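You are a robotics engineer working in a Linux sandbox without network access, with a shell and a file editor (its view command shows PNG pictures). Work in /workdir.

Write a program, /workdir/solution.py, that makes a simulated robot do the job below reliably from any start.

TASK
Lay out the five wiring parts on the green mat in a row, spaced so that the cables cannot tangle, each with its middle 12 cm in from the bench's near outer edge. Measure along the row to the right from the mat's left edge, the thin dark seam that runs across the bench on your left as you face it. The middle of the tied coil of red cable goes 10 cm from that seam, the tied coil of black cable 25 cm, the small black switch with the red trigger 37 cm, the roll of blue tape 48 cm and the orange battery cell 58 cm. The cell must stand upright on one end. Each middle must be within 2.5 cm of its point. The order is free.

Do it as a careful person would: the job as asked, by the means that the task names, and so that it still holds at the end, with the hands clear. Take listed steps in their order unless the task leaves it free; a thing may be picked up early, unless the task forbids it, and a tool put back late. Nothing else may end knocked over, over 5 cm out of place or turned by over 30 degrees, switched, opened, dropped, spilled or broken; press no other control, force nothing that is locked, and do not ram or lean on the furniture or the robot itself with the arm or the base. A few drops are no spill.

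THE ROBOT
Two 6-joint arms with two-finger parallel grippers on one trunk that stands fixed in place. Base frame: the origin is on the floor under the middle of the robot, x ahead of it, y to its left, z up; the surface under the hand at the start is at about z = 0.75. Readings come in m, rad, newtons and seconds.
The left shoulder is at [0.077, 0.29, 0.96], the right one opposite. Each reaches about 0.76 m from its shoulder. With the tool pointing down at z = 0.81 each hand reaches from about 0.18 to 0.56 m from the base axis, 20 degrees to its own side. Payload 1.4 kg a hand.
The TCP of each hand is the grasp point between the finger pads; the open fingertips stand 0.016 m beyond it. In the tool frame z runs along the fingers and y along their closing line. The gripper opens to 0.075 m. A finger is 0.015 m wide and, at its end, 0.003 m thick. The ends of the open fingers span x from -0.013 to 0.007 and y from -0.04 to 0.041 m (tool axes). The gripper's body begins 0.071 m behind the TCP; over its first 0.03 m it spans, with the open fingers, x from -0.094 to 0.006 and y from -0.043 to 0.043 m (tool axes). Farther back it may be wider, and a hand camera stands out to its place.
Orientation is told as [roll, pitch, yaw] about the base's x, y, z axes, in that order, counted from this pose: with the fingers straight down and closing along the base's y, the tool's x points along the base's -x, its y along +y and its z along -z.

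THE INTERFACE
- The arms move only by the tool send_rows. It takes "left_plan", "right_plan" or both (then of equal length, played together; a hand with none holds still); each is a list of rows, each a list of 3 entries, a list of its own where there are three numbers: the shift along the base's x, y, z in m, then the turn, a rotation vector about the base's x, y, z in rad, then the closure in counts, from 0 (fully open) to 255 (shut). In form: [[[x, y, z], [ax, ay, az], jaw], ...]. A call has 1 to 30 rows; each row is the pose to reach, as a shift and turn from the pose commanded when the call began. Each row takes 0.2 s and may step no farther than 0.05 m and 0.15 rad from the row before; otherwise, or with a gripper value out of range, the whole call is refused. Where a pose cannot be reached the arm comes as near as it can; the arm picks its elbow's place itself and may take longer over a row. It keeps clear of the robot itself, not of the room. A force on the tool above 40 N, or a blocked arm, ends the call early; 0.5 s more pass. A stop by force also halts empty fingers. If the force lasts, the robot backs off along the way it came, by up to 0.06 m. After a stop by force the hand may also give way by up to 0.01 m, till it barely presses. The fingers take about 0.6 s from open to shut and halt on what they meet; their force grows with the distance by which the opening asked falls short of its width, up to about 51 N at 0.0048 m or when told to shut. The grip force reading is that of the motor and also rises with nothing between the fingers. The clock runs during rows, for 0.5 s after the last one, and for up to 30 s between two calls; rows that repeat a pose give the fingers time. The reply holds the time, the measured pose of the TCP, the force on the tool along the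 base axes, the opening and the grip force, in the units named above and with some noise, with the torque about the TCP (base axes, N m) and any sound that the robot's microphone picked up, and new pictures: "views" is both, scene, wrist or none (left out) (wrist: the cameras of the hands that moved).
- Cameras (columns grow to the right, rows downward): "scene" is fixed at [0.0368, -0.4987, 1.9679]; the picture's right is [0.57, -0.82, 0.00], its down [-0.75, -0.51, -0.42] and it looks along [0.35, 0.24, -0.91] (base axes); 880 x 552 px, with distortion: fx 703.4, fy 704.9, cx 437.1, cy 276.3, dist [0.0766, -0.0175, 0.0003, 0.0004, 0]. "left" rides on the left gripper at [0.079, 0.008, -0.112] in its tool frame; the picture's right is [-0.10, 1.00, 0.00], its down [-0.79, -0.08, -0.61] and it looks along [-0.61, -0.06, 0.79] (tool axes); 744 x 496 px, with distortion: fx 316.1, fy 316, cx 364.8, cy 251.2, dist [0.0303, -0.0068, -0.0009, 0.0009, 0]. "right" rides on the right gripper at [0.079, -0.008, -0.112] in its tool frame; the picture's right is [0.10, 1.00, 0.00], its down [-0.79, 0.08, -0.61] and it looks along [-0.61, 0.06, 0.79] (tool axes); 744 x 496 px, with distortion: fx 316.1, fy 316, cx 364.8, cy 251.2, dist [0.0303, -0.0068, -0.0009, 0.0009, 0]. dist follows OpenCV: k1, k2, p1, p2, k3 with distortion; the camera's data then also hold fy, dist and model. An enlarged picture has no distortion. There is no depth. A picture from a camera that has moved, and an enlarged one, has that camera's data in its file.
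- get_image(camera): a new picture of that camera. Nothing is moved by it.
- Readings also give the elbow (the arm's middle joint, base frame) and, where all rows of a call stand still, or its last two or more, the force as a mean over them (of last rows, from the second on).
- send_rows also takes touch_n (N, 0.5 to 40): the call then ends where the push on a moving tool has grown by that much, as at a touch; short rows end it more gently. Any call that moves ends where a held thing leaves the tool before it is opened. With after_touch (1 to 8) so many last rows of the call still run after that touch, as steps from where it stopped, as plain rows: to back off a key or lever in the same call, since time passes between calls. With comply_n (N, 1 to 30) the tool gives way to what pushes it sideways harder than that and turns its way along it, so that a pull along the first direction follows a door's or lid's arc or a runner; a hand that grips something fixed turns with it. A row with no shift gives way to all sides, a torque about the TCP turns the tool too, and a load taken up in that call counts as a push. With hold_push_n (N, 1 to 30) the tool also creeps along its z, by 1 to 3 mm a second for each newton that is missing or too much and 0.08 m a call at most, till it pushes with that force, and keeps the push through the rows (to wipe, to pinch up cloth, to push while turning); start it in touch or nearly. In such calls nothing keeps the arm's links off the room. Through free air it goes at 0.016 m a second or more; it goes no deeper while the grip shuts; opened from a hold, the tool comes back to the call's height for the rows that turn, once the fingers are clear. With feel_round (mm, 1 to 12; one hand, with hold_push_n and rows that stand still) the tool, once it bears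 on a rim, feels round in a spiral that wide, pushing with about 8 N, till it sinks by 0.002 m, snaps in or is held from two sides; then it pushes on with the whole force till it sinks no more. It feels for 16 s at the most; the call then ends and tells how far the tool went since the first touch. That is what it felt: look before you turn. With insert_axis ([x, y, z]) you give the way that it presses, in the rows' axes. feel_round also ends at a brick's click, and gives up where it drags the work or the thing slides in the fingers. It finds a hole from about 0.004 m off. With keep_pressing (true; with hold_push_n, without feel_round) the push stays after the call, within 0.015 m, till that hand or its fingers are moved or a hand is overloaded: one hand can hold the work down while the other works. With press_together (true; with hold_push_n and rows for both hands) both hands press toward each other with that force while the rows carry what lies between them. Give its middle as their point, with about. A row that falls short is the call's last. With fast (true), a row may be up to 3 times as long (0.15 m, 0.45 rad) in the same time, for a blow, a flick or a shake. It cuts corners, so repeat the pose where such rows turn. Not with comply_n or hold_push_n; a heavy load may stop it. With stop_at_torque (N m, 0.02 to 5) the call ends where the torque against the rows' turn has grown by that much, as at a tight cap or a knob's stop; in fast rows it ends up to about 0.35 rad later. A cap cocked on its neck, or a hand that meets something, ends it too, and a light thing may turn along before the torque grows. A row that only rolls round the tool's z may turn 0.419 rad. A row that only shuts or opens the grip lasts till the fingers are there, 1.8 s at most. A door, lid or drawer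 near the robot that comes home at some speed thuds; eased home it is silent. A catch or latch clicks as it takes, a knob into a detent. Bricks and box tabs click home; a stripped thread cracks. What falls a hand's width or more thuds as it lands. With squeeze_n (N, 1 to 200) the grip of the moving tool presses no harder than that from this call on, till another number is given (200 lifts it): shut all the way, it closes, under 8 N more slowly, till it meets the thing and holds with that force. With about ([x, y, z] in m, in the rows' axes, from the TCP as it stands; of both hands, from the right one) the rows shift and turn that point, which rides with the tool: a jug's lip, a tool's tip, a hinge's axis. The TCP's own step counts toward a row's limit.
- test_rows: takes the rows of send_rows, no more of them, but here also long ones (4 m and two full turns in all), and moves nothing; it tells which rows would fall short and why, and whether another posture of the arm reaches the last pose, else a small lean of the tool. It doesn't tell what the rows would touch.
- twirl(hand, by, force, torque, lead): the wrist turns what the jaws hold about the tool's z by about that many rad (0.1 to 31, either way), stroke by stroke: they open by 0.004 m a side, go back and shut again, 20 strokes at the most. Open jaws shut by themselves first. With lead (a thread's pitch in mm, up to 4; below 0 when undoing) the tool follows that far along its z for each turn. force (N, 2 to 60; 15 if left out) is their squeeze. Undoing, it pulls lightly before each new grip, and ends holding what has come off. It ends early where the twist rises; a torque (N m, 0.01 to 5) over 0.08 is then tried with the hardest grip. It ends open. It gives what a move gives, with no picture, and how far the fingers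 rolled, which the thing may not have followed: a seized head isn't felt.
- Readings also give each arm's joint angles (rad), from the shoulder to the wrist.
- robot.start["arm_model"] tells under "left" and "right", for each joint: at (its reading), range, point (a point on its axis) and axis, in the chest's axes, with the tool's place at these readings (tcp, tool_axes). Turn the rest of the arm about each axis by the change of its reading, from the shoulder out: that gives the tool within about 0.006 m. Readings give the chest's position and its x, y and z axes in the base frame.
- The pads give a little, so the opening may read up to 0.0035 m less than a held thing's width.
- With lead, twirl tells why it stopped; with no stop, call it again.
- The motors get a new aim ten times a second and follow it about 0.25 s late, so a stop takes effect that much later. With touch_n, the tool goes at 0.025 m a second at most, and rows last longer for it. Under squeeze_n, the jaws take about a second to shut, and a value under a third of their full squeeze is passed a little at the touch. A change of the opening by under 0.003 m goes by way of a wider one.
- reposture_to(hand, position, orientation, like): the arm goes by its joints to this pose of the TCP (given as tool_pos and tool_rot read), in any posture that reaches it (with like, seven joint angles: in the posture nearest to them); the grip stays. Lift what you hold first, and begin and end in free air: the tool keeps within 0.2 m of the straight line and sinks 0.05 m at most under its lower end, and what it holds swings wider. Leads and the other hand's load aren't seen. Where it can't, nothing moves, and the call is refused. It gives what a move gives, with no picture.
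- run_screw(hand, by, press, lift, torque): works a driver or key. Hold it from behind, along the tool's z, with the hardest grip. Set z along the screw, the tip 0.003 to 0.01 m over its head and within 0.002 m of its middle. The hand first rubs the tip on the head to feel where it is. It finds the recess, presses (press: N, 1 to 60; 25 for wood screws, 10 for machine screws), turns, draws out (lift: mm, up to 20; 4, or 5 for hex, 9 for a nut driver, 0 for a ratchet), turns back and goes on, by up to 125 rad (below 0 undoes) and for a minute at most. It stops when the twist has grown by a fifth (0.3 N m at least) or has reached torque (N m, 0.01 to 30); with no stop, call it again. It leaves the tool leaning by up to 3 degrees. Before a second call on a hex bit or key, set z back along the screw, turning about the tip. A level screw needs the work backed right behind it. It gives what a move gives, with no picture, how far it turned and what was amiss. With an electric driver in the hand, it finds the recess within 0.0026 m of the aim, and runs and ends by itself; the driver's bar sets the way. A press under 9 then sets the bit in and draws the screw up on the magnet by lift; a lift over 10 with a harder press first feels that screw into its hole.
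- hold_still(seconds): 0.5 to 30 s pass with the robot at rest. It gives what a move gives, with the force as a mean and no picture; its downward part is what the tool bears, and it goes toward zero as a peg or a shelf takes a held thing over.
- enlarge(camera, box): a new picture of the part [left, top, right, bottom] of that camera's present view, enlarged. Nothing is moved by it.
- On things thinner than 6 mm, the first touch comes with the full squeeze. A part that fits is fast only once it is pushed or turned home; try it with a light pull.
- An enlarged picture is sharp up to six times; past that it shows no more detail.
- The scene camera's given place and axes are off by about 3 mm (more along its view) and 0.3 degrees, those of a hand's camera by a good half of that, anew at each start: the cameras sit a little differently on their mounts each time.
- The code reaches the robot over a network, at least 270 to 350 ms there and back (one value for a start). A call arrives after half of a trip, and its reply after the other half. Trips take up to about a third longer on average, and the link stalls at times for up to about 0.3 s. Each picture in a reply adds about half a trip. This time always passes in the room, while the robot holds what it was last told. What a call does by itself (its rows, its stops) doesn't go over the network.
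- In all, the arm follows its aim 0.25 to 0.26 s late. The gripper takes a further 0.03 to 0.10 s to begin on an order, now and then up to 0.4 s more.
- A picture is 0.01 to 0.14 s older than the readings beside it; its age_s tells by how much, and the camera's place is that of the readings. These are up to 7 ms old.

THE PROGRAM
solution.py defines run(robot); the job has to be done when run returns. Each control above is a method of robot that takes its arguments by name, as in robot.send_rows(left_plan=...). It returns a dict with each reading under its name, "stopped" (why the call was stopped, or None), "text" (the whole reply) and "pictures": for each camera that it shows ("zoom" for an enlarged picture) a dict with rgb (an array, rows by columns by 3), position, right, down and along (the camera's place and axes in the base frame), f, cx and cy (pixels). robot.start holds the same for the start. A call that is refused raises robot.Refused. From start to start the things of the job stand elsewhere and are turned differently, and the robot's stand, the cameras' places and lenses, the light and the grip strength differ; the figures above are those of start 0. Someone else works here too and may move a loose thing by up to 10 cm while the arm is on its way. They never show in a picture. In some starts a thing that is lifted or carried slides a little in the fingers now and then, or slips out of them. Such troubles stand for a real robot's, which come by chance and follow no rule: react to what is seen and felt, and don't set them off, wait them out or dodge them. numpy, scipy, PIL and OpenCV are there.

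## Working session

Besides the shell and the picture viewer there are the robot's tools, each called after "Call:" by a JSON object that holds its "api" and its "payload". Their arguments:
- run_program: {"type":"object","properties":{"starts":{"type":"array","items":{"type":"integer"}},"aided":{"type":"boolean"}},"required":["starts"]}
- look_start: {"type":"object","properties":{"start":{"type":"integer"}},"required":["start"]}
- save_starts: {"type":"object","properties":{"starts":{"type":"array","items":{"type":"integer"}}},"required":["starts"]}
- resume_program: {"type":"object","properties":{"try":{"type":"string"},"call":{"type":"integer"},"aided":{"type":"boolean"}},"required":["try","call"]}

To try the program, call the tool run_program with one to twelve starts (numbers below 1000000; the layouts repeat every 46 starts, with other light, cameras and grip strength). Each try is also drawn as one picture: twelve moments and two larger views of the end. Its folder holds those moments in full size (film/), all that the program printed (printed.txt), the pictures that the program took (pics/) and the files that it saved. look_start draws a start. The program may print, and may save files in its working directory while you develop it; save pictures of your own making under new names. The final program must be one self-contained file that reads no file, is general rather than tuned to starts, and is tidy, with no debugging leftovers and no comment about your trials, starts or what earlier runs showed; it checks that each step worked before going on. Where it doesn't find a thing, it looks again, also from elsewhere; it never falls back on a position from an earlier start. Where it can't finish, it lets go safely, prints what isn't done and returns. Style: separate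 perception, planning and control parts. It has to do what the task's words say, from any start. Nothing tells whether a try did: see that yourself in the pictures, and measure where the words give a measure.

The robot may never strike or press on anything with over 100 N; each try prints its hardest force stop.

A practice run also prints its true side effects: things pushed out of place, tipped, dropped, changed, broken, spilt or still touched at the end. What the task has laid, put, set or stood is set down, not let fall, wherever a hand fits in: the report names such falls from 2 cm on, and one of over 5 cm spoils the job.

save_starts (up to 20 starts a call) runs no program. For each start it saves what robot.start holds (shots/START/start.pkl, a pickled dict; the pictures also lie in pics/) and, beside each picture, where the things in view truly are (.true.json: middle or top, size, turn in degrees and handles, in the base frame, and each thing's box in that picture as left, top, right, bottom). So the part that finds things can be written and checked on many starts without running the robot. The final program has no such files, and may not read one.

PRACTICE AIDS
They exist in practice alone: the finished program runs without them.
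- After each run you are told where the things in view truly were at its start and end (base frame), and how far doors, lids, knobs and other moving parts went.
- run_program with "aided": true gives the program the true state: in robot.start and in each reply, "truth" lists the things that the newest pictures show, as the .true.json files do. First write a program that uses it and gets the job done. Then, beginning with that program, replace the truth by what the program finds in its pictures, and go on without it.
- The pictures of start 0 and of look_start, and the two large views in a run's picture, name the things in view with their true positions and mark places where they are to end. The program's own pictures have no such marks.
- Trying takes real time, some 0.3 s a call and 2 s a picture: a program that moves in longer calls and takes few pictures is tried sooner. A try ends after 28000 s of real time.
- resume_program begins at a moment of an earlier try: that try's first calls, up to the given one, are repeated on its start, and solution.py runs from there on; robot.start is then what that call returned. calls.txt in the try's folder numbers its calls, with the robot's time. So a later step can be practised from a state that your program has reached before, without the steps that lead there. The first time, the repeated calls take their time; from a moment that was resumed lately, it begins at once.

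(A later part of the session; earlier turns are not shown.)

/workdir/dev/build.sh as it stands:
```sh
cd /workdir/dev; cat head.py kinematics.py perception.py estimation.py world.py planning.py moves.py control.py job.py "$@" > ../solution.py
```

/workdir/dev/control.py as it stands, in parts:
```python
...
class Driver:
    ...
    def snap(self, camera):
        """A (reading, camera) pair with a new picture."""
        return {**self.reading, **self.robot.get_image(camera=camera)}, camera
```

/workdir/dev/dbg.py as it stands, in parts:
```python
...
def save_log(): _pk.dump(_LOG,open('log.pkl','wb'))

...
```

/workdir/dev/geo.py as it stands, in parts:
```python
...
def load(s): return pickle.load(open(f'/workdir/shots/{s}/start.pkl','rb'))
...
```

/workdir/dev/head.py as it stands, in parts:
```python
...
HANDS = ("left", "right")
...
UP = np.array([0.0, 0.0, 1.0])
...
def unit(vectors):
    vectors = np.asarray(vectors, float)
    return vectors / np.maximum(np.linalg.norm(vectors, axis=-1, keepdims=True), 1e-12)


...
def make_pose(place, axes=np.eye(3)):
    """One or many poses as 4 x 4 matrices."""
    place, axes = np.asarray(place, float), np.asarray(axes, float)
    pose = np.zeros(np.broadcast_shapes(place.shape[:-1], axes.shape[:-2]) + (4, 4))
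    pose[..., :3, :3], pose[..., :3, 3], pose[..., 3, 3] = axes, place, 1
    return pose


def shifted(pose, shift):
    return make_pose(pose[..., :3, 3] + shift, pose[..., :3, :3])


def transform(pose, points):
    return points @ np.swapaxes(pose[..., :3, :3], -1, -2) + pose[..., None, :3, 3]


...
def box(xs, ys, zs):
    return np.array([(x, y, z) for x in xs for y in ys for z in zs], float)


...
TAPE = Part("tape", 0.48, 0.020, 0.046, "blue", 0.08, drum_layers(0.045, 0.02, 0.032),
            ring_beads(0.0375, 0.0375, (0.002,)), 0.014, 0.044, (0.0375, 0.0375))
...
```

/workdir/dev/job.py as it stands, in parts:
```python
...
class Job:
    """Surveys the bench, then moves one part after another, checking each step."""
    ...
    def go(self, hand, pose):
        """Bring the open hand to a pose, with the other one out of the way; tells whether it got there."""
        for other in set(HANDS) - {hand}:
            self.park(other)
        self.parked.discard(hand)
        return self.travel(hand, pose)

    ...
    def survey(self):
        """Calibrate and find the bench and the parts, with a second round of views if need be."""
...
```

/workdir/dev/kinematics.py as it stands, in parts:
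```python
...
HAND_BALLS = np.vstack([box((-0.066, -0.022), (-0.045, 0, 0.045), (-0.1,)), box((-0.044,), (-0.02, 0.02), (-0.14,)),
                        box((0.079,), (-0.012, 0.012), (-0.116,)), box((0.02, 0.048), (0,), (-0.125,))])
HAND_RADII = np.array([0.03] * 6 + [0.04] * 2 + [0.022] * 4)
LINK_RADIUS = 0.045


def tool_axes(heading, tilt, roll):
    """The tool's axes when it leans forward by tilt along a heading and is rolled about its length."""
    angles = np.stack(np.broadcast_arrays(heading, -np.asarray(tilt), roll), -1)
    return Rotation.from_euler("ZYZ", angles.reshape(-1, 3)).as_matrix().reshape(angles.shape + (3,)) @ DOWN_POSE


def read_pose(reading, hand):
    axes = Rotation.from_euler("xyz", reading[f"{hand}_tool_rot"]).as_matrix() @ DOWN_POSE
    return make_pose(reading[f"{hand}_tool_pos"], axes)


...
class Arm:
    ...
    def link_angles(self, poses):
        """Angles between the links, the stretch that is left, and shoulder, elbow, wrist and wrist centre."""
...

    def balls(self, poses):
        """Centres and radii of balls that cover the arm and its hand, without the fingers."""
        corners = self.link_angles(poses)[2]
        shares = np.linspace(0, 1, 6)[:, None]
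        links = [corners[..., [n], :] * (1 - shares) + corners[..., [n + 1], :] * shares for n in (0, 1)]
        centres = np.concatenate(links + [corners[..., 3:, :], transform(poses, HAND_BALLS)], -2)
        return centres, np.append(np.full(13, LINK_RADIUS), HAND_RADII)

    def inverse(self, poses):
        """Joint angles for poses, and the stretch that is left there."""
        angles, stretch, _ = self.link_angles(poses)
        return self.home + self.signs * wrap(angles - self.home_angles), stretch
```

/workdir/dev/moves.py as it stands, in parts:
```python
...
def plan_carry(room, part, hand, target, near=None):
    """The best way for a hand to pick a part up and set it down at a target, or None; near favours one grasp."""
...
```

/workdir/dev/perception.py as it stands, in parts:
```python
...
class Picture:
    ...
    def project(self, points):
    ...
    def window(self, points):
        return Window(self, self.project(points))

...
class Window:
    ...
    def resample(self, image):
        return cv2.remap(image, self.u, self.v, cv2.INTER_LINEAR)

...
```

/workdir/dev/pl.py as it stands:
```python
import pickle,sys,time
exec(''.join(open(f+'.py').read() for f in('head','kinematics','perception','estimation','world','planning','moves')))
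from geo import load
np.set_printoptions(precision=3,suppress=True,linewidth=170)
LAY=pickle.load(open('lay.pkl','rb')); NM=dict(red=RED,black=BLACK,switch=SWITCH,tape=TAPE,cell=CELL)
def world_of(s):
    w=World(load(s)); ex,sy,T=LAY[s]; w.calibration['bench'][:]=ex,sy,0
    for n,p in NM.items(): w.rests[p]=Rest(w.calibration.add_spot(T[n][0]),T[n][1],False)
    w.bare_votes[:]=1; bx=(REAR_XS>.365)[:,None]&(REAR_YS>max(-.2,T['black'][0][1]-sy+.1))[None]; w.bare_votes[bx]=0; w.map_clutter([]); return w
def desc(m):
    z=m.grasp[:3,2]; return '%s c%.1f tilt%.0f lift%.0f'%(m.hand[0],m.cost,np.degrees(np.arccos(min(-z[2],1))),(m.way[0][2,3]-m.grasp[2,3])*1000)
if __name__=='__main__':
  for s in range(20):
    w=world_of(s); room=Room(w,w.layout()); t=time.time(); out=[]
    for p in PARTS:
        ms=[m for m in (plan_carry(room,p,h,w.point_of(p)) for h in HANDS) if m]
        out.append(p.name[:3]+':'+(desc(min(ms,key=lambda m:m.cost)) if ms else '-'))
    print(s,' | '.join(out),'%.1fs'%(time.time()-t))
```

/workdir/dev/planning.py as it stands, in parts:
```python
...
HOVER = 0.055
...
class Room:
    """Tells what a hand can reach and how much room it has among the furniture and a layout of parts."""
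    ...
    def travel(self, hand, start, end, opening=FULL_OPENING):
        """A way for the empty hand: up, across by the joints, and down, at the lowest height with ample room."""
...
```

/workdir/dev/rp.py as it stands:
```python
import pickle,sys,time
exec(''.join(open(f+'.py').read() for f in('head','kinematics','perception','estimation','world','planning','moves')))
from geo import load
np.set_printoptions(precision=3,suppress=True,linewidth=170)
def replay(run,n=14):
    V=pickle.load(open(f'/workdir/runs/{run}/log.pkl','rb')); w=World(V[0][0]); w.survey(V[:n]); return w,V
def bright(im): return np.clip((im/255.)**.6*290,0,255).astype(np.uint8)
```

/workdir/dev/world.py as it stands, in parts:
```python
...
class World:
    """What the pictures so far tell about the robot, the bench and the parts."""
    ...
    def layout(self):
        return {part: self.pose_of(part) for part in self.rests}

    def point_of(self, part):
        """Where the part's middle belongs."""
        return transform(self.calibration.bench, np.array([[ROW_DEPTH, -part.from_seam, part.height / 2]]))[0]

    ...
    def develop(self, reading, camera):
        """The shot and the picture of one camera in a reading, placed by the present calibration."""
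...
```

```bash
cd /workdir; sed -n '15,150p' runs/008_start4/note.txt | cut -c1-210 | sed 's/   send/s/; s/ \+/ /g'
```

```text
EST bench [0.246 0.27 0.002] [0.25 0.265] True
 red coil [0.524 0.213 0.765] 91 False | true [0.526 0.208 0.765] 90.0 0
 black coil [0.684 0.116 0.765] 93 False | true [0.689 0.111 0.765] 90.0 0
 switch [ 0.272 -0.344 0.759] 105 False | true [ 0.272 -0.341 0.76 ] 101.0 1
 tape [ 0.641 -0.155 0.76 ] 0 False | true [ 0.641 -0.158 0.76 ] -77.0 0
 cell [0.27 0.118 0.782] 0 False | true [0.272 0.112 0.783] -107.0 3
views 14
CHOSE switch right open 0.072 cost 0.6 tilt 5 lift 25 grasp [ 0.272 -0.345 0.771] to [ 0.367 -0.1 ] 0.5s
s r 22 d [ 68. 160. -177.] err [-1.5 2.5 0.7] deg 1.1 at [ 0.27 -0.343 0.827] F [3.1, -0.5, -1.1] w 0.0751 0.0 t 60.8
 look right swi[ 272 -341]e[0 0] #14
APPROACHED switch right open 0.072 cost 0.6 tilt 5 lift 25 grasp [ 0.272 -0.343 0.771] to [ 0.368 -0.1 ]
s r 3 d [ 3. 0. -20.] err [2.1 0.2 2.9] deg 0.4 at [ 0.275 -0.342 0.807] F [0.0, 0.4, 1.5] w 0.0719 0.0 t 62.9
s r 1 d [-3. -1. -3.] err [-1.4 0.1 -2.1] deg 0.3 at [ 0.27 -0.343 0.803] F [-2.9, 0.5, 2.4] w 0.0719 0.1 t 63.9
s r 1 d [2. 0. 2.] err [-2.8 0.3 -1.9] deg 0.9 at [ 0.27 -0.343 0.803] F [1.4, -0.7, -1.6] w 0.0719 0.1 t 64.9
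s r 1 d [ 2. -0. 2.] err [-1.6 -0.7 -1. ] deg 0.3 at [ 0.27 -0.343 0.804] F [-0.2, 0.7, -3.9] w 0.0719 0.0 t 65.9
s r 6 d [ 2. 0. -33.] err [6.4 0.2 4.1] deg 1.3 at [ 0.279 -0.343 0.775] F [-0.1, 0.2, 2.5] w 0.0719 0.0 {'touch_n': 10} t 68.2
s r 1 d [-7. -0. -4.] err [-0.5 -0.5 -0.3] deg 0.2 at [ 0.271 -0.343 0.77 ] F [0.2, 1.3, 0.5] w 0.0719 0.0 {'touch_n': 10} t 69.4
DESCEND True [-0.8 -0.5 -0.6]
s r 2 d [0. 0. 0.] err [-2.1 0.2 -0.9] deg 0.3 at [ 0.269 -0.343 0.769] F [-1.5, 0.2, 0.0] w 0.0415 27.4 {'squeeze_n': 28} t 71.8
s r 4 d [-0. -0. 25.] err [-5.1 -0.7 -3.4] deg 1.0 at [ 0.264 -0.344 0.791] F [-0.2, 1.0, -3.7] w 0.0415 27.6 t 73.4
s r 1 d [6. 1. 4.] err [2.3 0.1 0.9] deg 0.2 at [ 0.272 -0.343 0.795] F [4.6, 0.9, -2.4] w 0.0415 26.9 t 74.5
s r 10 d [ 90. 248. -2.] err [1.4 0.1 3.3] deg 0.8 at [ 0.366 -0.102 0.798] F [-3.0, -3.9, 0.5] w 0.0412 26.4 t 77.3
s r 1 d [-1. 0. -3.] err [ 0.3 -0.6 0.3] deg 0.4 at [ 0.365 -0.102 0.795] F [-3.0, -2.3, 0.9] w 0.0412 25.4 t 78.4
s r 5 d [ 0. 0. -30.] err [3. 2. 7.5] deg 0.3 at [ 0.368 -0.101 0.773] F [1.9, 1.3, 0.7] w 0.0412 26.4 {'touch_n': 7} stopped in row 5 (right hand): the force on the tool changed by as much as was a
CARRY True
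s r 2 d [0. 0. 0.] err [-1.1 -0.9 -0.2] deg 0.5 at [ 0.368 -0.101 0.773] F [2.2, 0.9, 0.1] w 0.0722 0.0 t 82.1
s r 5 d [-0. -0. 75.] err [-2.6 -3.2 -7.3] deg 1.2 at [ 0.364 -0.105 0.841] F [2.0, 1.5, -3.0] w 0.0722 0.2 t 83.9
s r 2 d [0. 0. 0.] err [ 0.1 0.1 -0.1] deg 0.1 at [ 0.364 -0.105 0.84 ] F [0.2, 0.4, -1.7] w 0.0751 0.0 t 85.1
 look right red[524 213]e[-2 5] swi[367 -98]e[-2 3] #15
PERFORMED switch miss 0.003
CHOSE red coil left open 0.040 cost 0.9 tilt 10 lift 25 grasp [0.496 0.216 0.772] to [0.367 0.17 ] 0.7s
s r 22 d [-164. -409. 159.] err [3.1 0.4 5.9] deg 1.3 at [ 0.203 -0.5 1.006] F [3.4, -1.0, -0.3] w 0.0751 0.0 t 91.7
s l 20 d [ 298. -293. -167.] err [ 1.8 -0.1 8.1] deg 0.8 at [0.497 0.215 0.835] F [-5.6, 0.5, 1.7] w 0.0751 0.0 t 96.5
 look left red[524 213]e[-2 5] bla[685 116]e[-4 5] cel[270 117]e[-2 5] #16
APPROACHED red coil left open 0.040 cost 0.9 tilt 10 lift 25 grasp [0.496 0.217 0.772] to [0.367 0.17 ]
s l 4 d [ -1. 1. -29.] err [-0.7 0.7 -2.6] deg 0.3 at [0.496 0.218 0.803] F [-5.0, 1.6, 1.4] w 0.04 0.1 t 98.9
s l 1 d [ 1. -1. 3.] err [ 0. -0.1 -2.8] deg 0.2 at [0.496 0.217 0.803] F [1.3, 0.3, 0.8] w 0.04 0.1 t 99.9
s l 1 d [ 0. -0. 2.] err [-2. 0.2 -2.4] deg 0.5 at [0.495 0.216 0.803] F [-6.7, 0.6, -0.7] w 0.04 0.1 t 100.9
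s l 1 d [2. 0. 3.] err [ 0.8 -0.6 -1. ] deg 0.1 at [0.497 0.216 0.805] F [1.6, 0.5, 0.1] w 0.04 0.0 t 102.0
s l 6 d [ -1. 1. -33.] err [ 2.6 -0.9 6.8] deg 0.6 at [0.499 0.216 0.778] F [-0.2, -0.2, 1.2] w 0.04 0.2 {'touch_n': 10} t 104.2
s l 1 d [-2. 0. -7.] err [-0.2 0.4 -0.4] deg 0.2 at [0.496 0.217 0.771] F [-0.3, 0.2, 2.0] w 0.04 0.1 {'touch_n': 10} t 105.3
DESCEND True [-0.2 0.3 -0.5]
s l 2 d [0. 0. 0.] err [ 0. -0.1 -1.7] deg 0.2 at [0.496 0.217 0.77 ] F [-5.0, 1.2, 1.1] w 0.0186 27.8 {'squeeze_n': 28} t 107.4
s l 4 d [ 0. 0. 25.] err [ -9.4 2.3 -17. ] deg 2.8 at [0.487 0.219 0.777] F [-4.4, 0.9, -4.0] w 0.0186 27.6 t 109.0
s l 3 d [10. -2. 17.] err [ 0.2 -0.3 1.1] deg 0.2 at [0.497 0.216 0.796] F [3.9, -0.6, -3.3] w 0.0186 27.0 t 110.4
s l 7 d [-158. -36. -2.] err [4.4 0.1 7.8] deg 1.0 at [0.345 0.181 0.802] F [6.9, -1.2, -3.9] w 0.0186 27.6 t 112.6
s l 1 d [-4. -0. -8.] err [ 1.3 -1. 4.9] deg 1.0 at [0.342 0.18 0.799] F [-5.1, 2.0, 0.8] w 0.0186 26.8 t 113.7
s l 1 d [-2. 1. -5.] err [-0.4 0.4 0.1] deg 0.2 at [0.341 0.181 0.795] F [-1.0, 0.3, 0.9] w 0.0186 26.7 t 114.7
s l 5 d [ -0. 0. -29.] err [ 2.3 -0.3 4. ] deg 0.2 at [0.343 0.18 0.77 ] F [0.6, 0.2, -0.1] w 0.0186 26.9 {'touch_n': 7} stopped in row 5 (left hand): the force on the tool changed by as much as was a
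CARRY True
s l 2 d [0. 0. 0.] err [-0.6 -0.8 -0.1] deg 0.1 at [0.343 0.18 0.77 ] F [-0.5, 0.5, -0.1] w 0.0397 0.1 t 118.5
s l 5 d [ 1. -0. 75.] err [-1.6 2. -4.7] deg 0.8 at [0.341 0.182 0.84 ] F [0.6, -0.2, -3.8] w 0.0397 0.0 t 120.3
s l 2 d [0. 0. 0.] err [ 0.3 -0.2 2.1] deg 0.1 at [0.34 0.182 0.842] F [0.8, 0.2, -2.2] w 0.0745 0.0 t 121.7
 look left red[367 169]e[-2 5] cel[270 117]e[-2 5] #17
PERFORMED red coil miss 0.000
CHOSE tape right open 0.044 cost 1.4 tilt 30 lift 25 grasp [ 0.626 -0.19 0.771] to [ 0.368 -0.21 ] 0.7s
s l 22 d [-137. 320. 160.] err [ 1.3 -3.5 -0.3] deg 0.6 at [0.202 0.497 0.999] F [-2.4, -3.2, -3.5] w 0.0745 0.1 t 128.4
s r 17 d [ 426. 322. -172.] err [ -89.1 -174.1 68.8] deg 18.3 at [ 0.535 -0.361 0.898] F [2.7, -0.3, 1.8] w 0.0751 0.1 stopped in row 15 (right hand): the arm was blocked (forearm on something outsid
s r 4 d [-1. 0. 55.] err [-6.6 0.8 -9.1] deg 2.0 at [ 0.529 -0.36 0.944] F [-8.8, 1.4, -4.0] w 0.0751 0.0 t 133.8
s r 7 d [ 96. 174. -114.] err [-109. -170.1 110.1] deg 23.3 at [ 0.516 -0.357 0.941] F [6.3, -1.3, 2.2] w 0.0751 0.0 stopped in row 5 (right hand): the arm was blocked (forearm on something outside)
s r 4 d [-1. 0. 55.] err [26.2 -7.1 -0.3] deg 8.2 at [ 0.542 -0.363 0.994] F [-16.3, -0.7, -10.4] w 0.0745 0.0 stopped in row 4 (right hand): the force on the tool passed its limit at 42 N (the reading
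APPROACHED None
PERFORMED tape miss 0.278
CHOSE cell right open 0.062 cost 0.6 tilt 0 lift 15 grasp [0.27 0.115 0.802] to [ 0.368 -0.31 ] 0.7s
s r 17 d [-280. 486. -139.] err [ 8.2 5.9 17.8] deg 4.6 at [0.279 0.121 0.874] F [0.6, 0.5, 0.9] w 0.0751 0.1 t 142.4
 look right red[367 168]e[-2 4] cel[271 116]e[-1 4] #18
APPROACHED cell right open 0.062 cost 0.6 tilt 0 lift 15 grasp [0.271 0.114 0.802] to [ 0.369 -0.311]
s r 5 d [ -8. -7. -38.] err [ -2. -3.2 -10.8] deg 1.4 at [0.269 0.111 0.827] F [-3.6, -6.4, -0.9] w 0.0621 0.0 t 145.1
s r 1 d [ 2. 3. 10.] err [ 0.7 0.3 -3.4] deg 0.2 at [0.272 0.115 0.833] F [5.8, 11.6, -1.3] w 0.0621 0.2 t 146.1
s r 1 d [-1. -1. 3.] err [ 0. -0.5 -1.2] deg 0.3 at [0.271 0.114 0.836] F [2.3, 3.6, -1.5] w 0.0621 0.0 t 147.1
s r 6 d [ 0. 1. -33.] err [-0.3 2.6 9.9] deg 1.0 at [0.271 0.116 0.812] F [3.6, 7.2, 0.9] w 0.0621 0.0 {'touch_n': 10} t 149.5
s r 1 d [ -1. -2. -10.] err [0.7 1.4 7.7] deg 0.8 at [0.271 0.115 0.809] F [-0.2, -1.5, 0.0] w 0.0621 0.1 {'touch_n': 10} stopped in row 1 (right hand): the force on the tool changed by as much as was as
DESCEND True [0.3 1. 6.9]
s r 2 d [0. 0. 0.] err [0.5 0.5 1.3] deg 0.4 at [0.272 0.116 0.811] F [0.4, 1.1, 0.1] w 0.0171 26.7 {'squeeze_n': 28} t 153.9
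s r 3 d [-0. -0. 15.] err [-0.4 -1.9 -6.3] deg 0.7 at [0.271 0.115 0.821] F [2.3, 2.9, -3.3] w 0.0171 27.7 t 155.3
s r 1 d [1. 2. 5.] err [-0.7 -1.6 -3. ] deg 0.6 at [0.271 0.115 0.823] F [-0.6, -3.2, -1.1] w 0.0171 27.4 t 156.3
s r 24 d [ 106. -434. 3.] err [-1.6 5.1 5.1] deg 0.9 at [ 0.367 -0.307 0.83 ] F [-2.4, 0.4, -1.2] w 0.0168 26.7 t 161.9
s r 1 d [ 2. -4. -4.] err [0.6 0.8 3.4] deg 0.9 at [ 0.37 -0.31 0.83] F [-1.8, 0.9, 0.7] w 0.0168 26.6 t 163.0
s r 1 d [-0. -1. -3.] err [-0.1 -0.1 -0. ] deg 0.2 at [ 0.37 -0.311 0.826] F [-3.9, 1.0, -0.6] w 0.0168 27.4 t 164.0
s r 4 d [ 0. -0. -19.] err [ 1.6 1.4 16.8] deg 0.5 at [ 0.372 -0.31 0.824] F [-3.2, -0.4, -0.3] w 0.0168 27.0 {'touch_n': 7} stopped in row 3 (right hand): the force on the tool changed by as much as
s r 4 d [ 0. -0. -17.] err [-0.7 -0.9 16.4] deg 0.2 at [ 0.37 -0.311 0.823] F [0.0, 0.1, 0.0] w 0.0168 27.0 {'touch_n': 7} stopped in row 3 (right hand): the force on the tool changed by as much as wa
s r 4 d [ 0. -0. -16.] err [-1.6 -0.3 16.3] deg 0.3 at [ 0.369 -0.311 0.823] F [0.5, 0.5, 0.2] w 0.0168 26.3 {'touch_n': 7} stopped in row 3 (right hand): the force on the tool changed by as much as wa
CARRY True
s r 2 d [0. 0. 0.] err [ 1.6 -0.4 0. ] deg 0.3 at [ 0.37 -0.311 0.823] F [0.2, 0.2, -0.2] w 0.0615 0.1 t 170.2
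s r 5 d [-0. -0. 75.] err [-3.3 -1. -6.4] deg 1.2 at [ 0.368 -0.312 0.892] F [-2.7, 0.3, -2.1] w 0.0615 0.0 t 172.0
s r 2 d [0. 0. 0.] err [0.8 0.2 0.6] deg 0.3 at [ 0.369 -0.312 0.893] F [0.7, -0.7, -2.1] w 0.0745 0.1 t 173.4
 look right swi[368 -97]e[-1 4] tap[ 641 -155]e[0 3] cel[ 370 -307]e[0 0] #19
PERFORMED cell miss 0.004
CHOSE tape right open 0.044 cost 1.4 tilt 30 lift 25 grasp [ 0.626 -0.19 0.771] to [ 0.369 -0.21 ] 0.1s
s r 16 d [257. 125. -62.] err [-65.6 -41.6 35. ] deg 21.5 at [ 0.56 -0.231 0.863] F [2.4, 0.7, 1.6] w 0.0745 0.0 stopped in row 15 (right hand): the arm was blocked (forearm on something outside); the
s r 4 d [-0. -0. 55.] err [-37. -6.9 -32.2] deg 10.2 at [ 0.522 -0.238 0.888] F [-14.7, -3.7, -5.4] w 0.0745 0.0 t 179.5
s r 5 d [104. 49. -57.] err [-115.7 -53.1 57.2] deg 28.9 at [ 0.51 -0.242 0.888] F [3.3, 1.5, 0.1] w 0.0745 0.1 stopped in row 3 (right hand): the arm was blocked (forearm on something outside); th
s r 4 d [-0. -0. 55.] err [-14.3 -2.4 -20.1] deg 5.2 at [ 0.497 -0.244 0.924] F [5.1, 1.4, 1.1] w 0.0745 0.0 stopped in row 4 (right hand): the arm was blocked (forearm on something outside); the comma
APPROACHED None
PERFORMED tape miss 0.278
CHOSE tape right open 0.044 cost 1.4 tilt 30 lift 25 grasp [ 0.626 -0.19 0.771] to [ 0.369 -0.21 ] 0.1s
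s r 6 d [130. 55. -92.] err [-127. -51.3 87.7] deg 28.7 at [ 0.499 -0.24 0.919] F [-10.8, -1.6, -3.1] w 0.0745 0.0 stopped in row 4 (right hand): the arm was blocked (forearm on something outside)
s r 4 d [-2. -0. 54.] err [ 12.5 3.3 -25.2] deg 2.9 at [ 0.51 -0.237 0.947] F [-11.5, -4.6, -6.2] w 0.0745 0.0 t 186.0
s r 6 d [ 116. 48. -116.] err [-118.4 -47. 115.7] deg 24.1 at [ 0.508 -0.236 0.947] F [-10.6, -1.7, -2.3] w 0.0745 0.0 stopped in row 5 (right hand): the arm was blocked (forearm on something outsi
s r 4 d [-10. -2. 48.] err [ 29.5 7.3 -18.9] deg 6.2 at [ 0.527 -0.231 0.975] F [-8.5, -1.8, -4.2] w 0.0745 0.0 t 189.2
APPROACHED None
PERFORMED tape miss 0.278
CHOSE tape right open 0.044 cost 1.4 tilt 30 lift 25 grasp [ 0.626 -0.19 0.771] to [ 0.369 -0.21 ] 0.1s
s r 6 d [ 99. 42. -146.] err [-99.5 -40.4 130.9] deg 17.9 at [ 0.526 -0.23 0.96 ] F [-8.6, -1.0, -2.2] w 0.0745 0.0 stopped in row 5 (right hand): the arm was blocked (forearm on something outside);
s r 4 d [-14. -3. 45.] err [29.3 6.9 -5.6] deg 6.8 at [ 0.542 -0.226 0.999] F [2.8, -1.1, -1.4] w 0.0745 0.2 t 192.7
s r 6 d [ 84. 37. -171.] err [-57.4 -28.8 137.7] deg 8.9 at [ 0.569 -0.218 0.966] F [8.1, 2.4, 5.0] w 0.0745 0.0 stopped in row 4 (right hand): the arm was blocked; the commanded pose is now the meas
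s r 4 d [-19. -4. 42.] err [ 5.3 0.8 -0.8] deg 1.6 at [ 0.556 -0.222 1.007] F [-8.3, -1.9, -4.5] w 0.0745 0.0 t 195.9
APPROACHED None
PERFORMED tape miss 0.278
CHOSE tape right open 0.044 cost 1.4 tilt 30 lift 25 grasp [ 0.626 -0.19 0.771] to [ 0.369 -0.21 ] 0.1s
s r 6 d [ 71. 32. -179.] err [-66.6 -34.3 183.7] deg 7.3 at [ 0.561 -0.223 1.011] F [-19.8, -5.8, -5.9] w 0.0742 0.1 stopped in row 2 (right hand): the force on the tool passed its limit at 49 N (the
s r 4 d [-24. -5. 35.] err [ 25.4 -0.3 -31.7] deg 3.2 at [ 0.562 -0.229 1.015] F [-5.8, -2.7, -11.9] w 0.0739 0.1 t 198.8
s r 7 d [ 65. 39. -187.] err [-76.4 -23.4 164.6] deg 3.2 at [ 0.549 -0.213 0.991] F [-3.5, -0.9, 1.2] w 0.0745 0.0 stopped in row 7 (right hand): the force on the tool passed its limit at 52 N (the r
s r 4 d [-2. -0. 54.] err [ 13. 1.9 -10.7] deg 1.8 at [ 0.561 -0.211 1.034] F [-8.9, -3.2, -4.5] w 0.0745 0.0 t 202.7
APPROACHED None
PERFORMED tape miss 0.278
CHOSE tape right open 0.044 cost 1.4 tilt 30 lift 25 grasp [ 0.626 -0.19 0.771] to [ 0.369 -0.21 ] 0.1s
s r 7 d [ 65. 22. -207.] err [-67.1 -21.7 189.4] deg 1.9 at [ 0.56 -0.212 1.016] F [-18.4, -3.0, -3.1] w 0.0742 0.0 stopped in row 6 (right hand): the force on the tool passed its limit at 52 N (the
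s r 4 d [-16. -4. 41.] err [12. 2.8 -1.9] deg 2.4 at [ 0.556 -0.213 1.055] F [-6.6, -1.7, -3.9] w 0.0745 0.1 t 206.4
s r 8 d [ 71. 23. -229.] err [-72.6 -25.6 185.5] deg 3.4 at [ 0.553 -0.215 1.013] F [-2.3, -0.8, -0.6] w 0.0745 0.0 stopped in row 7 (right hand): the force on the tool passed its limit at 54 N (the 
s r 4 d [-15. -3. 42.] err [21.1 6.2 0. ] deg 4.5 at [ 0.56 -0.212 1.054] F [-5.1, -1.6, -3.5] w 0.0745 0.1 t 210.2
APPROACHED None
PERFORMED tape miss 0.278
CHOSE black coil left open 0.040 cost 8.7 tilt 50 lift 25 grasp [0.665 0.087 0.769] to [0.368 0.02 ] 0.1s
s r 15 d [-362. -301. -60.] err [-10.8 -2.9 -6.3] deg 3.5 at [ 0.189 -0.503 0.994] F [3.8, -3.4, 1.9] w 0.0745 0.0 t 214.2
s l 20 d [ 460. -406. -173.] err [-111.8 273.6 89.2] deg 45.9 at [0.553 0.363 0.914] F [-2.2, 0.8, 0.5] w 0.0745 0.0 stopped in row 15 (left hand): the arm was blocked (forearm on something outside); 
s l 4 d [ 0. 0. 55.] err [-12.7 -2.5 -15.7] deg 4.2 at [0.54 0.36 0.954] F [-6.4, -0.7, -3.2] w 0.0745 0.0 t 219.5
s l 10 d [ 124. -271. -129.] err [-140.5 261.5 130.2] deg 49.2 at [0.523 0.351 0.954] F [1.2, 3.1, 2.8] w 0.0745 0.0 stopped in row 4 (left hand): the arm was blocked (forearm on something outside); th
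s l 4 d [-16. -4. 44.] err [ 21.9 2.1 -12.6] deg 4.4 at [0.529 0.349 0.986] F [-1.6, -0.1, -2.1] w 0.0745 0.0 t 222.8
APPROACHED None
PERFORMED black coil miss 0.331
CHOSE tape right open 0.044 cost 1.4 tilt 30 lift 25 grasp [ 0.626 -0.19 0.771] to [ 0.369 -0.21 ] 0.1s
s l 11 d [-329. 150. 12.] err [0.6 0.8 2. ] deg 0.5 at [0.201 0.501 1.003] F [3.0, 2.7, 3.2] w 0.0745 0.1 t 225.9
s r 18 d [ 440. 326. -160.] err [ -90.8 -180.1 60.6] deg 18.9 at [ 0.533 -0.367 0.89 ] F [3.1, -1.2, 1.3] w 0.0745 0.0 stopped in row 16 (right hand): the arm was blocked (forearm on something outsid
s r 4 d [-0. 0. 55.] err [-11.4 1.2 -22.2] deg 3.2 at [ 0.522 -0.365 0.923] F [4.0, -1.0, 1.4] w 0.0745 0.1 stopped in row 4 (right hand): the arm was blocked; the commanded pose is now the measured 
s r 7 d [103. 179. -94.] err [-109.9 -169.9 88.2] deg 24.3 at [ 0.515 -0.357 0.918] F [-2.9, -1.4, 0.5] w 0.0745 0.2 stopped in row 5 (right hand): the arm was blocked (forearm on something outside); 
```

```bash
cd /workdir; ls runs/008_start4 runs/008_start4/film; grep -n "blocked" runs/008_start4/calls.txt | head -5; grep -m2 blocked runs/008_start4/note.txt | cut -c100-; cd dev; cat > t19.py <<'E'
from pl import *
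w=world_of(4); a=w.arms['right']
for P,h,t in (((0.626,-0.19,0.826),0,30),):
    m=plan_carry(Room(w,w.layout()),TAPE,'right',w.point_of(TAPE)); hov=shifted(m.grasp,HOVER*UP)
    way=Room(w,w.layout()).travel('right',make_pose([0.2,-.5,1.0],tool_axes(-.8,0.,0.)),hov)
    for p in way[8:]: print(p[:3,3],a.link_angles(p)[2][1:].ravel())
E
python t19.py
```

```text
runs/008_start4:
calls.txt
film
film.png
log.pkl
note.txt
pics
printed.txt
solution.py

runs/008_start4/film:
00_0s.png
01_27s.png
02_46s.png
03_72s.png
04_92s.png
05_114s.png
06_136s.png
07_172s.png
08_205s.png
09_257s.png
10_301s.png
11_368s.png
[2.7, -0.3, 1.8] w 0.0751 0.1  stopped in row 15 (right hand): the arm was blocked (forearm on something outside); the commanded pose is now the measured one t 132.2
6.3, -1.3, 2.2] w 0.0751 0.0  stopped in row 5 (right hand): the arm was blocked (forearm on something outside); the commanded pose is now the measured one t 135.5
[ 0.483 -0.422  0.927] [ 0.222 -0.35   1.178  0.462 -0.425  1.17   0.48  -0.43   1.099]
[ 0.513 -0.391  0.914] [ 0.239 -0.34   1.167  0.485 -0.396  1.157  0.505 -0.4    1.086]
[ 0.54  -0.356  0.901] [ 0.255 -0.328  1.156  0.504 -0.364  1.142  0.527 -0.367  1.072]
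[ 0.564 -0.318  0.887] [ 0.269 -0.313  1.144  0.521 -0.329  1.127  0.546 -0.33   1.057]
[ 0.583 -0.275  0.872] [ 0.282 -0.296  1.131  0.533 -0.292  1.111  0.56  -0.292  1.042]
[ 0.598 -0.23   0.857] [ 0.292 -0.278  1.117  0.542 -0.254  1.094  0.571 -0.251  1.026]
[ 0.607 -0.183  0.842] [ 0.299 -0.258  1.102  0.546 -0.214  1.076  0.577 -0.208  1.009]
[ 0.612 -0.134  0.826] [ 0.304 -0.237  1.087  0.546 -0.173  1.058  0.579 -0.165  0.992]
[ 0.612 -0.134  0.826] [ 0.304 -0.237  1.087  0.546 -0.173  1.058  0.579 -0.165  0.992]
```

View /workdir/runs/008_start4/film.png

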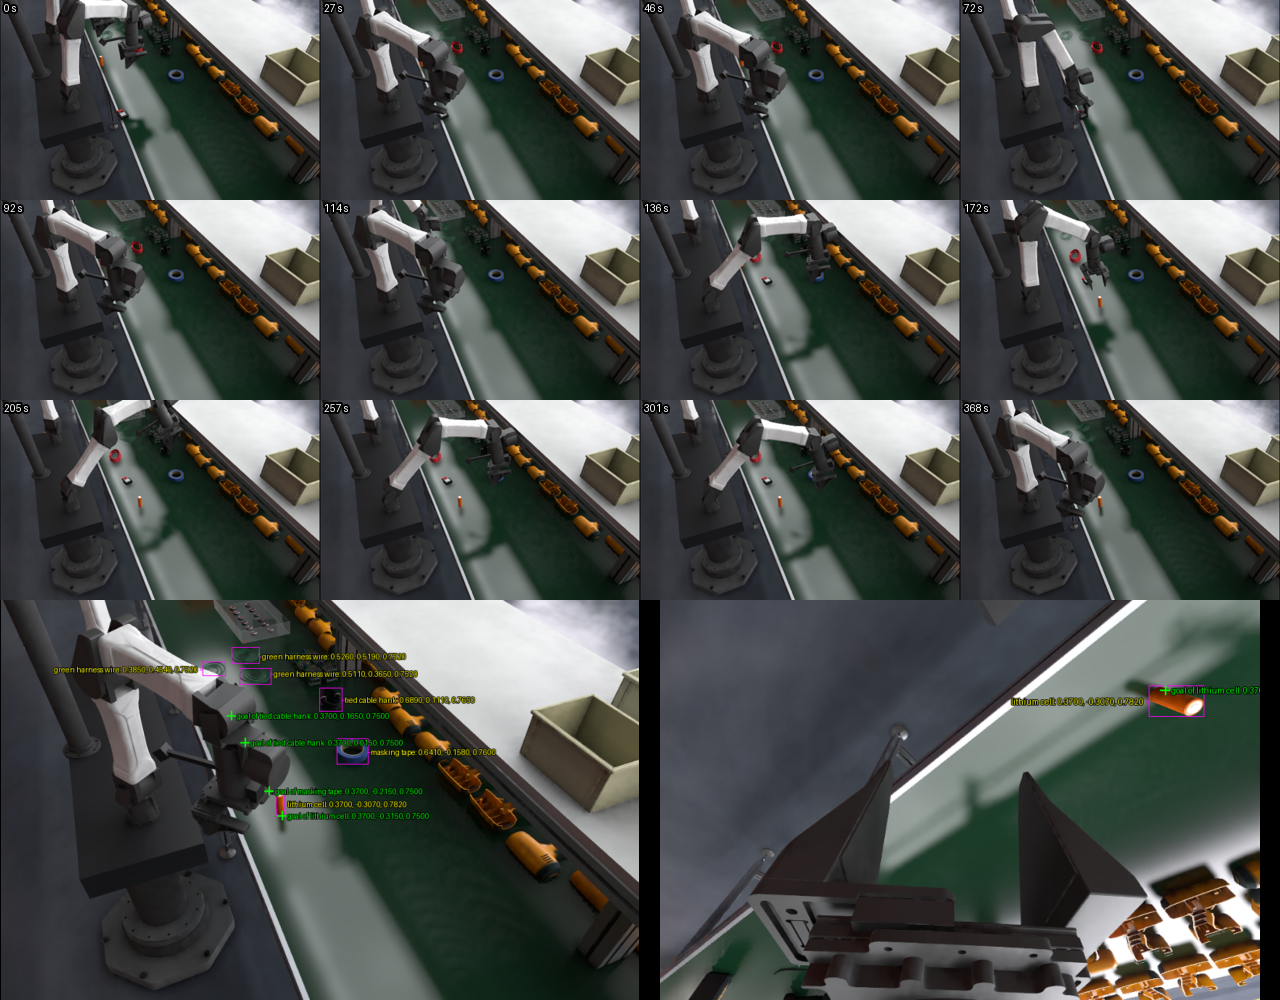

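```bash
cd /workdir/dev; cat > t20.py <<'E'
from rp import *
tiles=[]; cands=[]
for s in range(20):
    d=load(s); w=World(d); p=w.develop(d,'scene')[1]
    for h in HANDS:
        P=read_pose(d,h); J=w.arms[h].link_angles(P)[2]; out=unit((J[3]-J[0])*[1,1,0]); ray=unit(J[3]-p.position); uv=p.project(J[3])
        if 90<uv[0]<p.rgb.shape[1]-90 and 90<uv[1]<p.rgb.shape[0]-90: cands.append((abs(ray@np.cross(UP,out)),s,h))
for _,s,h in sorted(cands)[::-1][:6]:
    d=load(s); w=World(d); p=w.develop(d,'scene')[1]; P=read_pose(d,h); J=w.arms[h].link_angles(P)[2]; out=unit((J[3]-J[0])*[1,1,0])
    a,b=np.meshgrid(np.arange(-.2,.2,.001),np.arange(.2,-.2,-.001)); pts=J[3]+a[...,None]*out+b[...,None]*UP
    im=bright(p.window(pts).resample(p.rgb)).copy(); c,r=w.arms[h].balls(P)
    for cc,rr in zip(c,r): cv2.circle(im,(int(200+(cc-J[3])@out*1000),int(200-(cc-J[3])[2]*1000)),int(rr*1000),(0,255,255),1)
    for k in range(-4,5): cv2.line(im,(200+k*50,195),(200+k*50,205),(255,0,0),1)
    cv2.putText(im,'%d %s %.2f'%(s,h,_),(3,15),0,.5,(255,0,0),1); tiles.append(im)
cv2.imwrite('b6.png',np.vstack([np.hstack(tiles[:3]),np.hstack(tiles[3:])])[...,::-1])
E
python t20.py; ls -la b6.png
```

```text
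-rw-r--r-- 1 agent agent 1324424 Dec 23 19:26 b6.png
```

View /workdir/dev/b6.png

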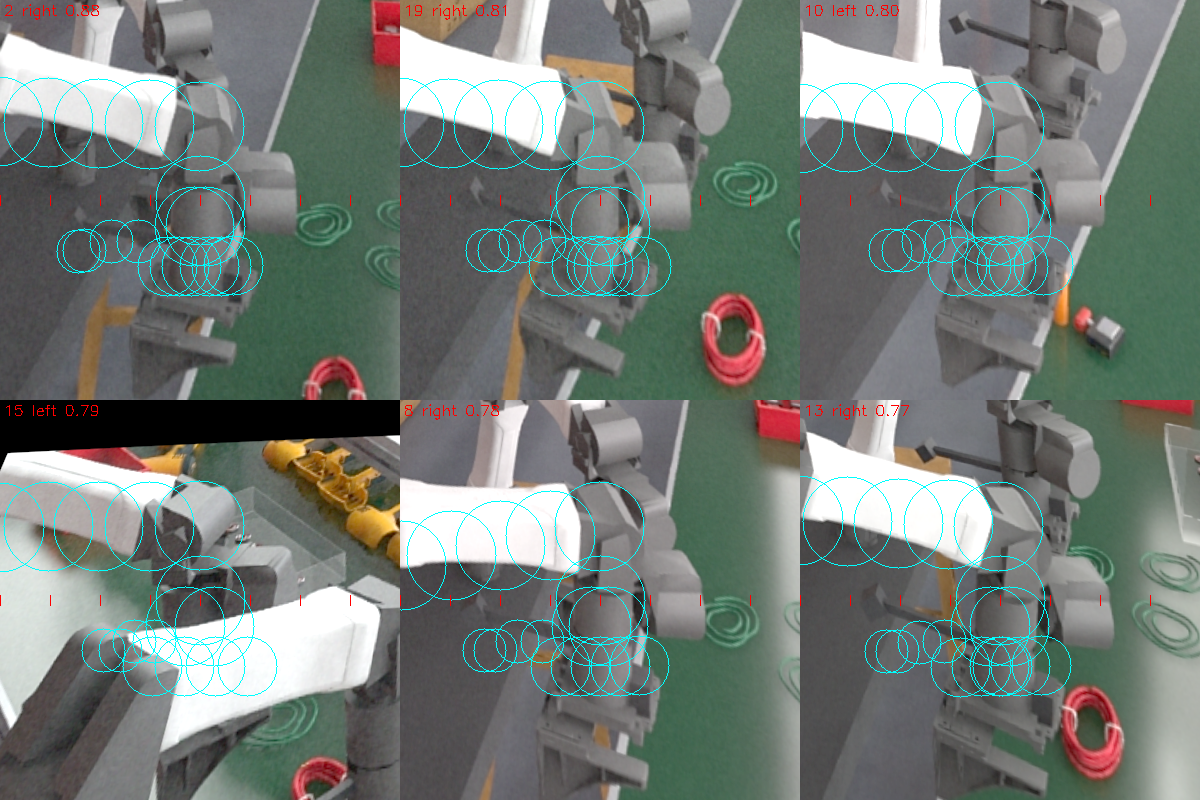

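```bash
cd /workdir; sed -n '48,52p' runs/008_start4/calls.txt | cut -c1-200; cd dev; cat > t21.py <<'E'
from rp import *
w,V=replay('008_start4'); ex=w.calibration['bench'][0]; tiles=[]
for k,v in enumerate(V):
    if v[1]=='scene': continue
    p=w.develop(*v)[1]; ys=np.arange(.7,-.7,-.004); zs=np.arange(1.2,.98,-.002)
    Y,Z=np.meshgrid(ys,zs); win=p.window(np.stack([np.full_like(Y,ex+.375),Y,Z],-1))
    if win.usable.mean()>.12:
        im=bright(win.resample(p.rgb)).copy(); cv2.putText(im,'%d %s'%(k,p.position.round(2)),(3,12),0,.4,(255,255,0),1)
        for z in (1.05,1.1,1.15): 
            for x0 in (0,170,335): cv2.line(im,(x0,int((1.2-z)/.002)),(x0+14,int((1.2-z)/.002)),(255,0,0),1)
        tiles.append(im)
tiles=(tiles+[tiles[0]*0]*9)[:9]
cv2.imwrite('b7.png',np.vstack([np.hstack(tiles[i:i+3]) for i in (0,3,6)])[...,::-1])
E
python t21.py; ls -la b7.png
```

```text
48 98.9 s send_rows
49 99.9 s send_rows
50 100.9 s send_rows
51 102.0 s send_rows
52 104.2 s send_rows
-rw-r--r-- 1 agent agent 52410 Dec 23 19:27 b7.png
```

```bash
cd /workdir/dev; python - <<'E'
s=open('kinematics.py').read()
i=s.index('    def balls('); j=s.index('    def inverse(')
s=s[:i]+'''    def balls(self, poses):
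        """Centres and radii of balls that cover the arm, its wrist motor and its hand, without the fingers."""
        shoulder, elbow, wrist, centre = np.moveaxis(self.link_angles(poses)[2][..., None, :], -3, 0)
        shares = np.linspace(0, 1, 6)[:, None]
        last = unit(centre - wrist)
        ahead = np.cross(last, unit(np.cross(UP, centre - self.base)))
        motor = centre + MOTOR_BALLS[:, :1] * ahead + MOTOR_BALLS[:, 1:2] * last
        centres = [shoulder + shares * (elbow - shoulder), elbow + shares * (wrist - elbow), motor, transform(poses, HAND_BALLS)]
        return np.concatenate(centres, -2), np.concatenate([np.full(12, LINK_RADIUS), MOTOR_BALLS[:, 2], HAND_RADII])

'''+s[j:]
s=s.replace('''LINK_RADIUS = 0.045
''','''# The wrist and its motor as balls: ahead of the wrist's centre, along its link, and radius.
MOTOR_BALLS = np.array([(0, 0, 0.045), (0.045, -0.01, 0.042), (0.075, -0.014, 0.034), (0.075, 0.008, 0.034)])
LINK_RADIUS = 0.045
''')
s=s.replace('''box((0.079,), (-0.012, 0.012), (-0.116,)), box((0.02, 0.048), (0,), (-0.125,))])''','''box((0.081,), (0,), (-0.116, -0.132)), box((0.02, 0.048), (0,), (-0.135,))])''')
open('kinematics.py','w').write(s)
E
cat > e4.py <<'E'
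def run(robot):
    job=Job(robot); job.survey()
    for P,t in (((0.44,-0.2,0.88),1.25),((0.44,-0.2,1.0),1.25),((0.42,-0.2,1.12),1.2),((0.42,-0.2,1.25),1.0)):
        job.go('right',make_pose(P,tool_axes(0.1,t,0.))); job.driver.snap('right')
    job.driver.snap('scene')
    save_log()
E
python t20.py; sh build.sh dbg.py e4.py; python - <<'E'
import cv2
im=cv2.imread('/workdir/dev/b6.png'); cv2.imwrite('/workdir/dev/b6s.png',cv2.resize(im[:400],None,fx=.7,fy=.7,interpolation=cv2.INTER_AREA))
E
```

```text
(no output)
```

Call:
{"api": "run_program", "payload": {"starts": [4]}}

```text
start 4: the program ran to its end; ended at 68 s after 35 calls; force stops 0; side effects: none; picture: runs/009_start4/film.png
truly, at the start (base frame, m): trigger switch middle [0.272, -0.341, 0.76], turned 101.0 degrees; yellow line second back mat top [0.5, -0.316, 0.75], turned 90.0 degrees; lithium cell middle [0.272, 0.112, 0.783], turned -107.0 degrees; tied cable hank middle [0.526, 0.208, 0.765], turned 90.0 degrees; tied cable hank middle [0.689, 0.111, 0.765], turned 90.0 degrees; masking tape middle [0.641, -0.158, 0.76], turned -77.0 degrees; switch trigger middle [0.263, -0.309, 0.76], slid to -0.0 (shut 0.0, open 0.007)
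truly, at the end (base frame, m): trigger switch middle [0.272, -0.341, 0.76], turned 101.0 degrees; yellow line second back mat top [0.5, -0.316, 0.75], turned 90.0 degrees; lithium cell middle [0.272, 0.112, 0.783], turned -107.0 degrees; tied cable hank middle [0.526, 0.208, 0.765], turned 90.0 degrees; tied cable hank middle [0.689, 0.111, 0.765], turned 90.0 degrees; masking tape middle [0.641, -0.158, 0.76], turned -77.0 degrees; green harness wire middle [0.385, 0.454, 0.752]; green harness wire middle [0.526, 0.519, 0.752]; green harness wire middle [0.511, 0.365, 0.752]
truly, parts that move: switch trigger slides from 0 (shut) to 7 (open) mm: -0 at the start, -0 to -0 on the way, -0 at the end
```

```bash
cd /workdir/dev; cat > t22.py <<'E'
from rp import *
w,V=replay('009_start4'); ex=w.calibration['bench'][0]; tiles=[]
for v in V[14:18]:
    p=w.develop(*v)[1]; im=bright(p.rgb).copy()
    for x,z,c in ((.375,1.09,(255,0,0)),(.375,1.14,(0,255,255))):
        for y in np.arange(-.7,.4,.03):
            cv2.circle(im,tuple(p.project(np.array([ex+x,y,z])).astype(int).tolist()),1,c,-1)
    tiles.append(im[60:440]); print(p.position)
cv2.imwrite('b7.png',np.vstack([np.hstack(tiles[:2]),np.hstack(tiles[2:])])[...,::-1])
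E
python t22.py; ls -la b7.png
```

```text
[ 0.308 -0.22   0.847]
[ 0.306 -0.223  0.955]
[ 0.291 -0.225  1.085]
[ 0.283 -0.222  1.252]
-rw-r--r-- 1 agent agent 1635364 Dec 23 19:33 b7.png
```

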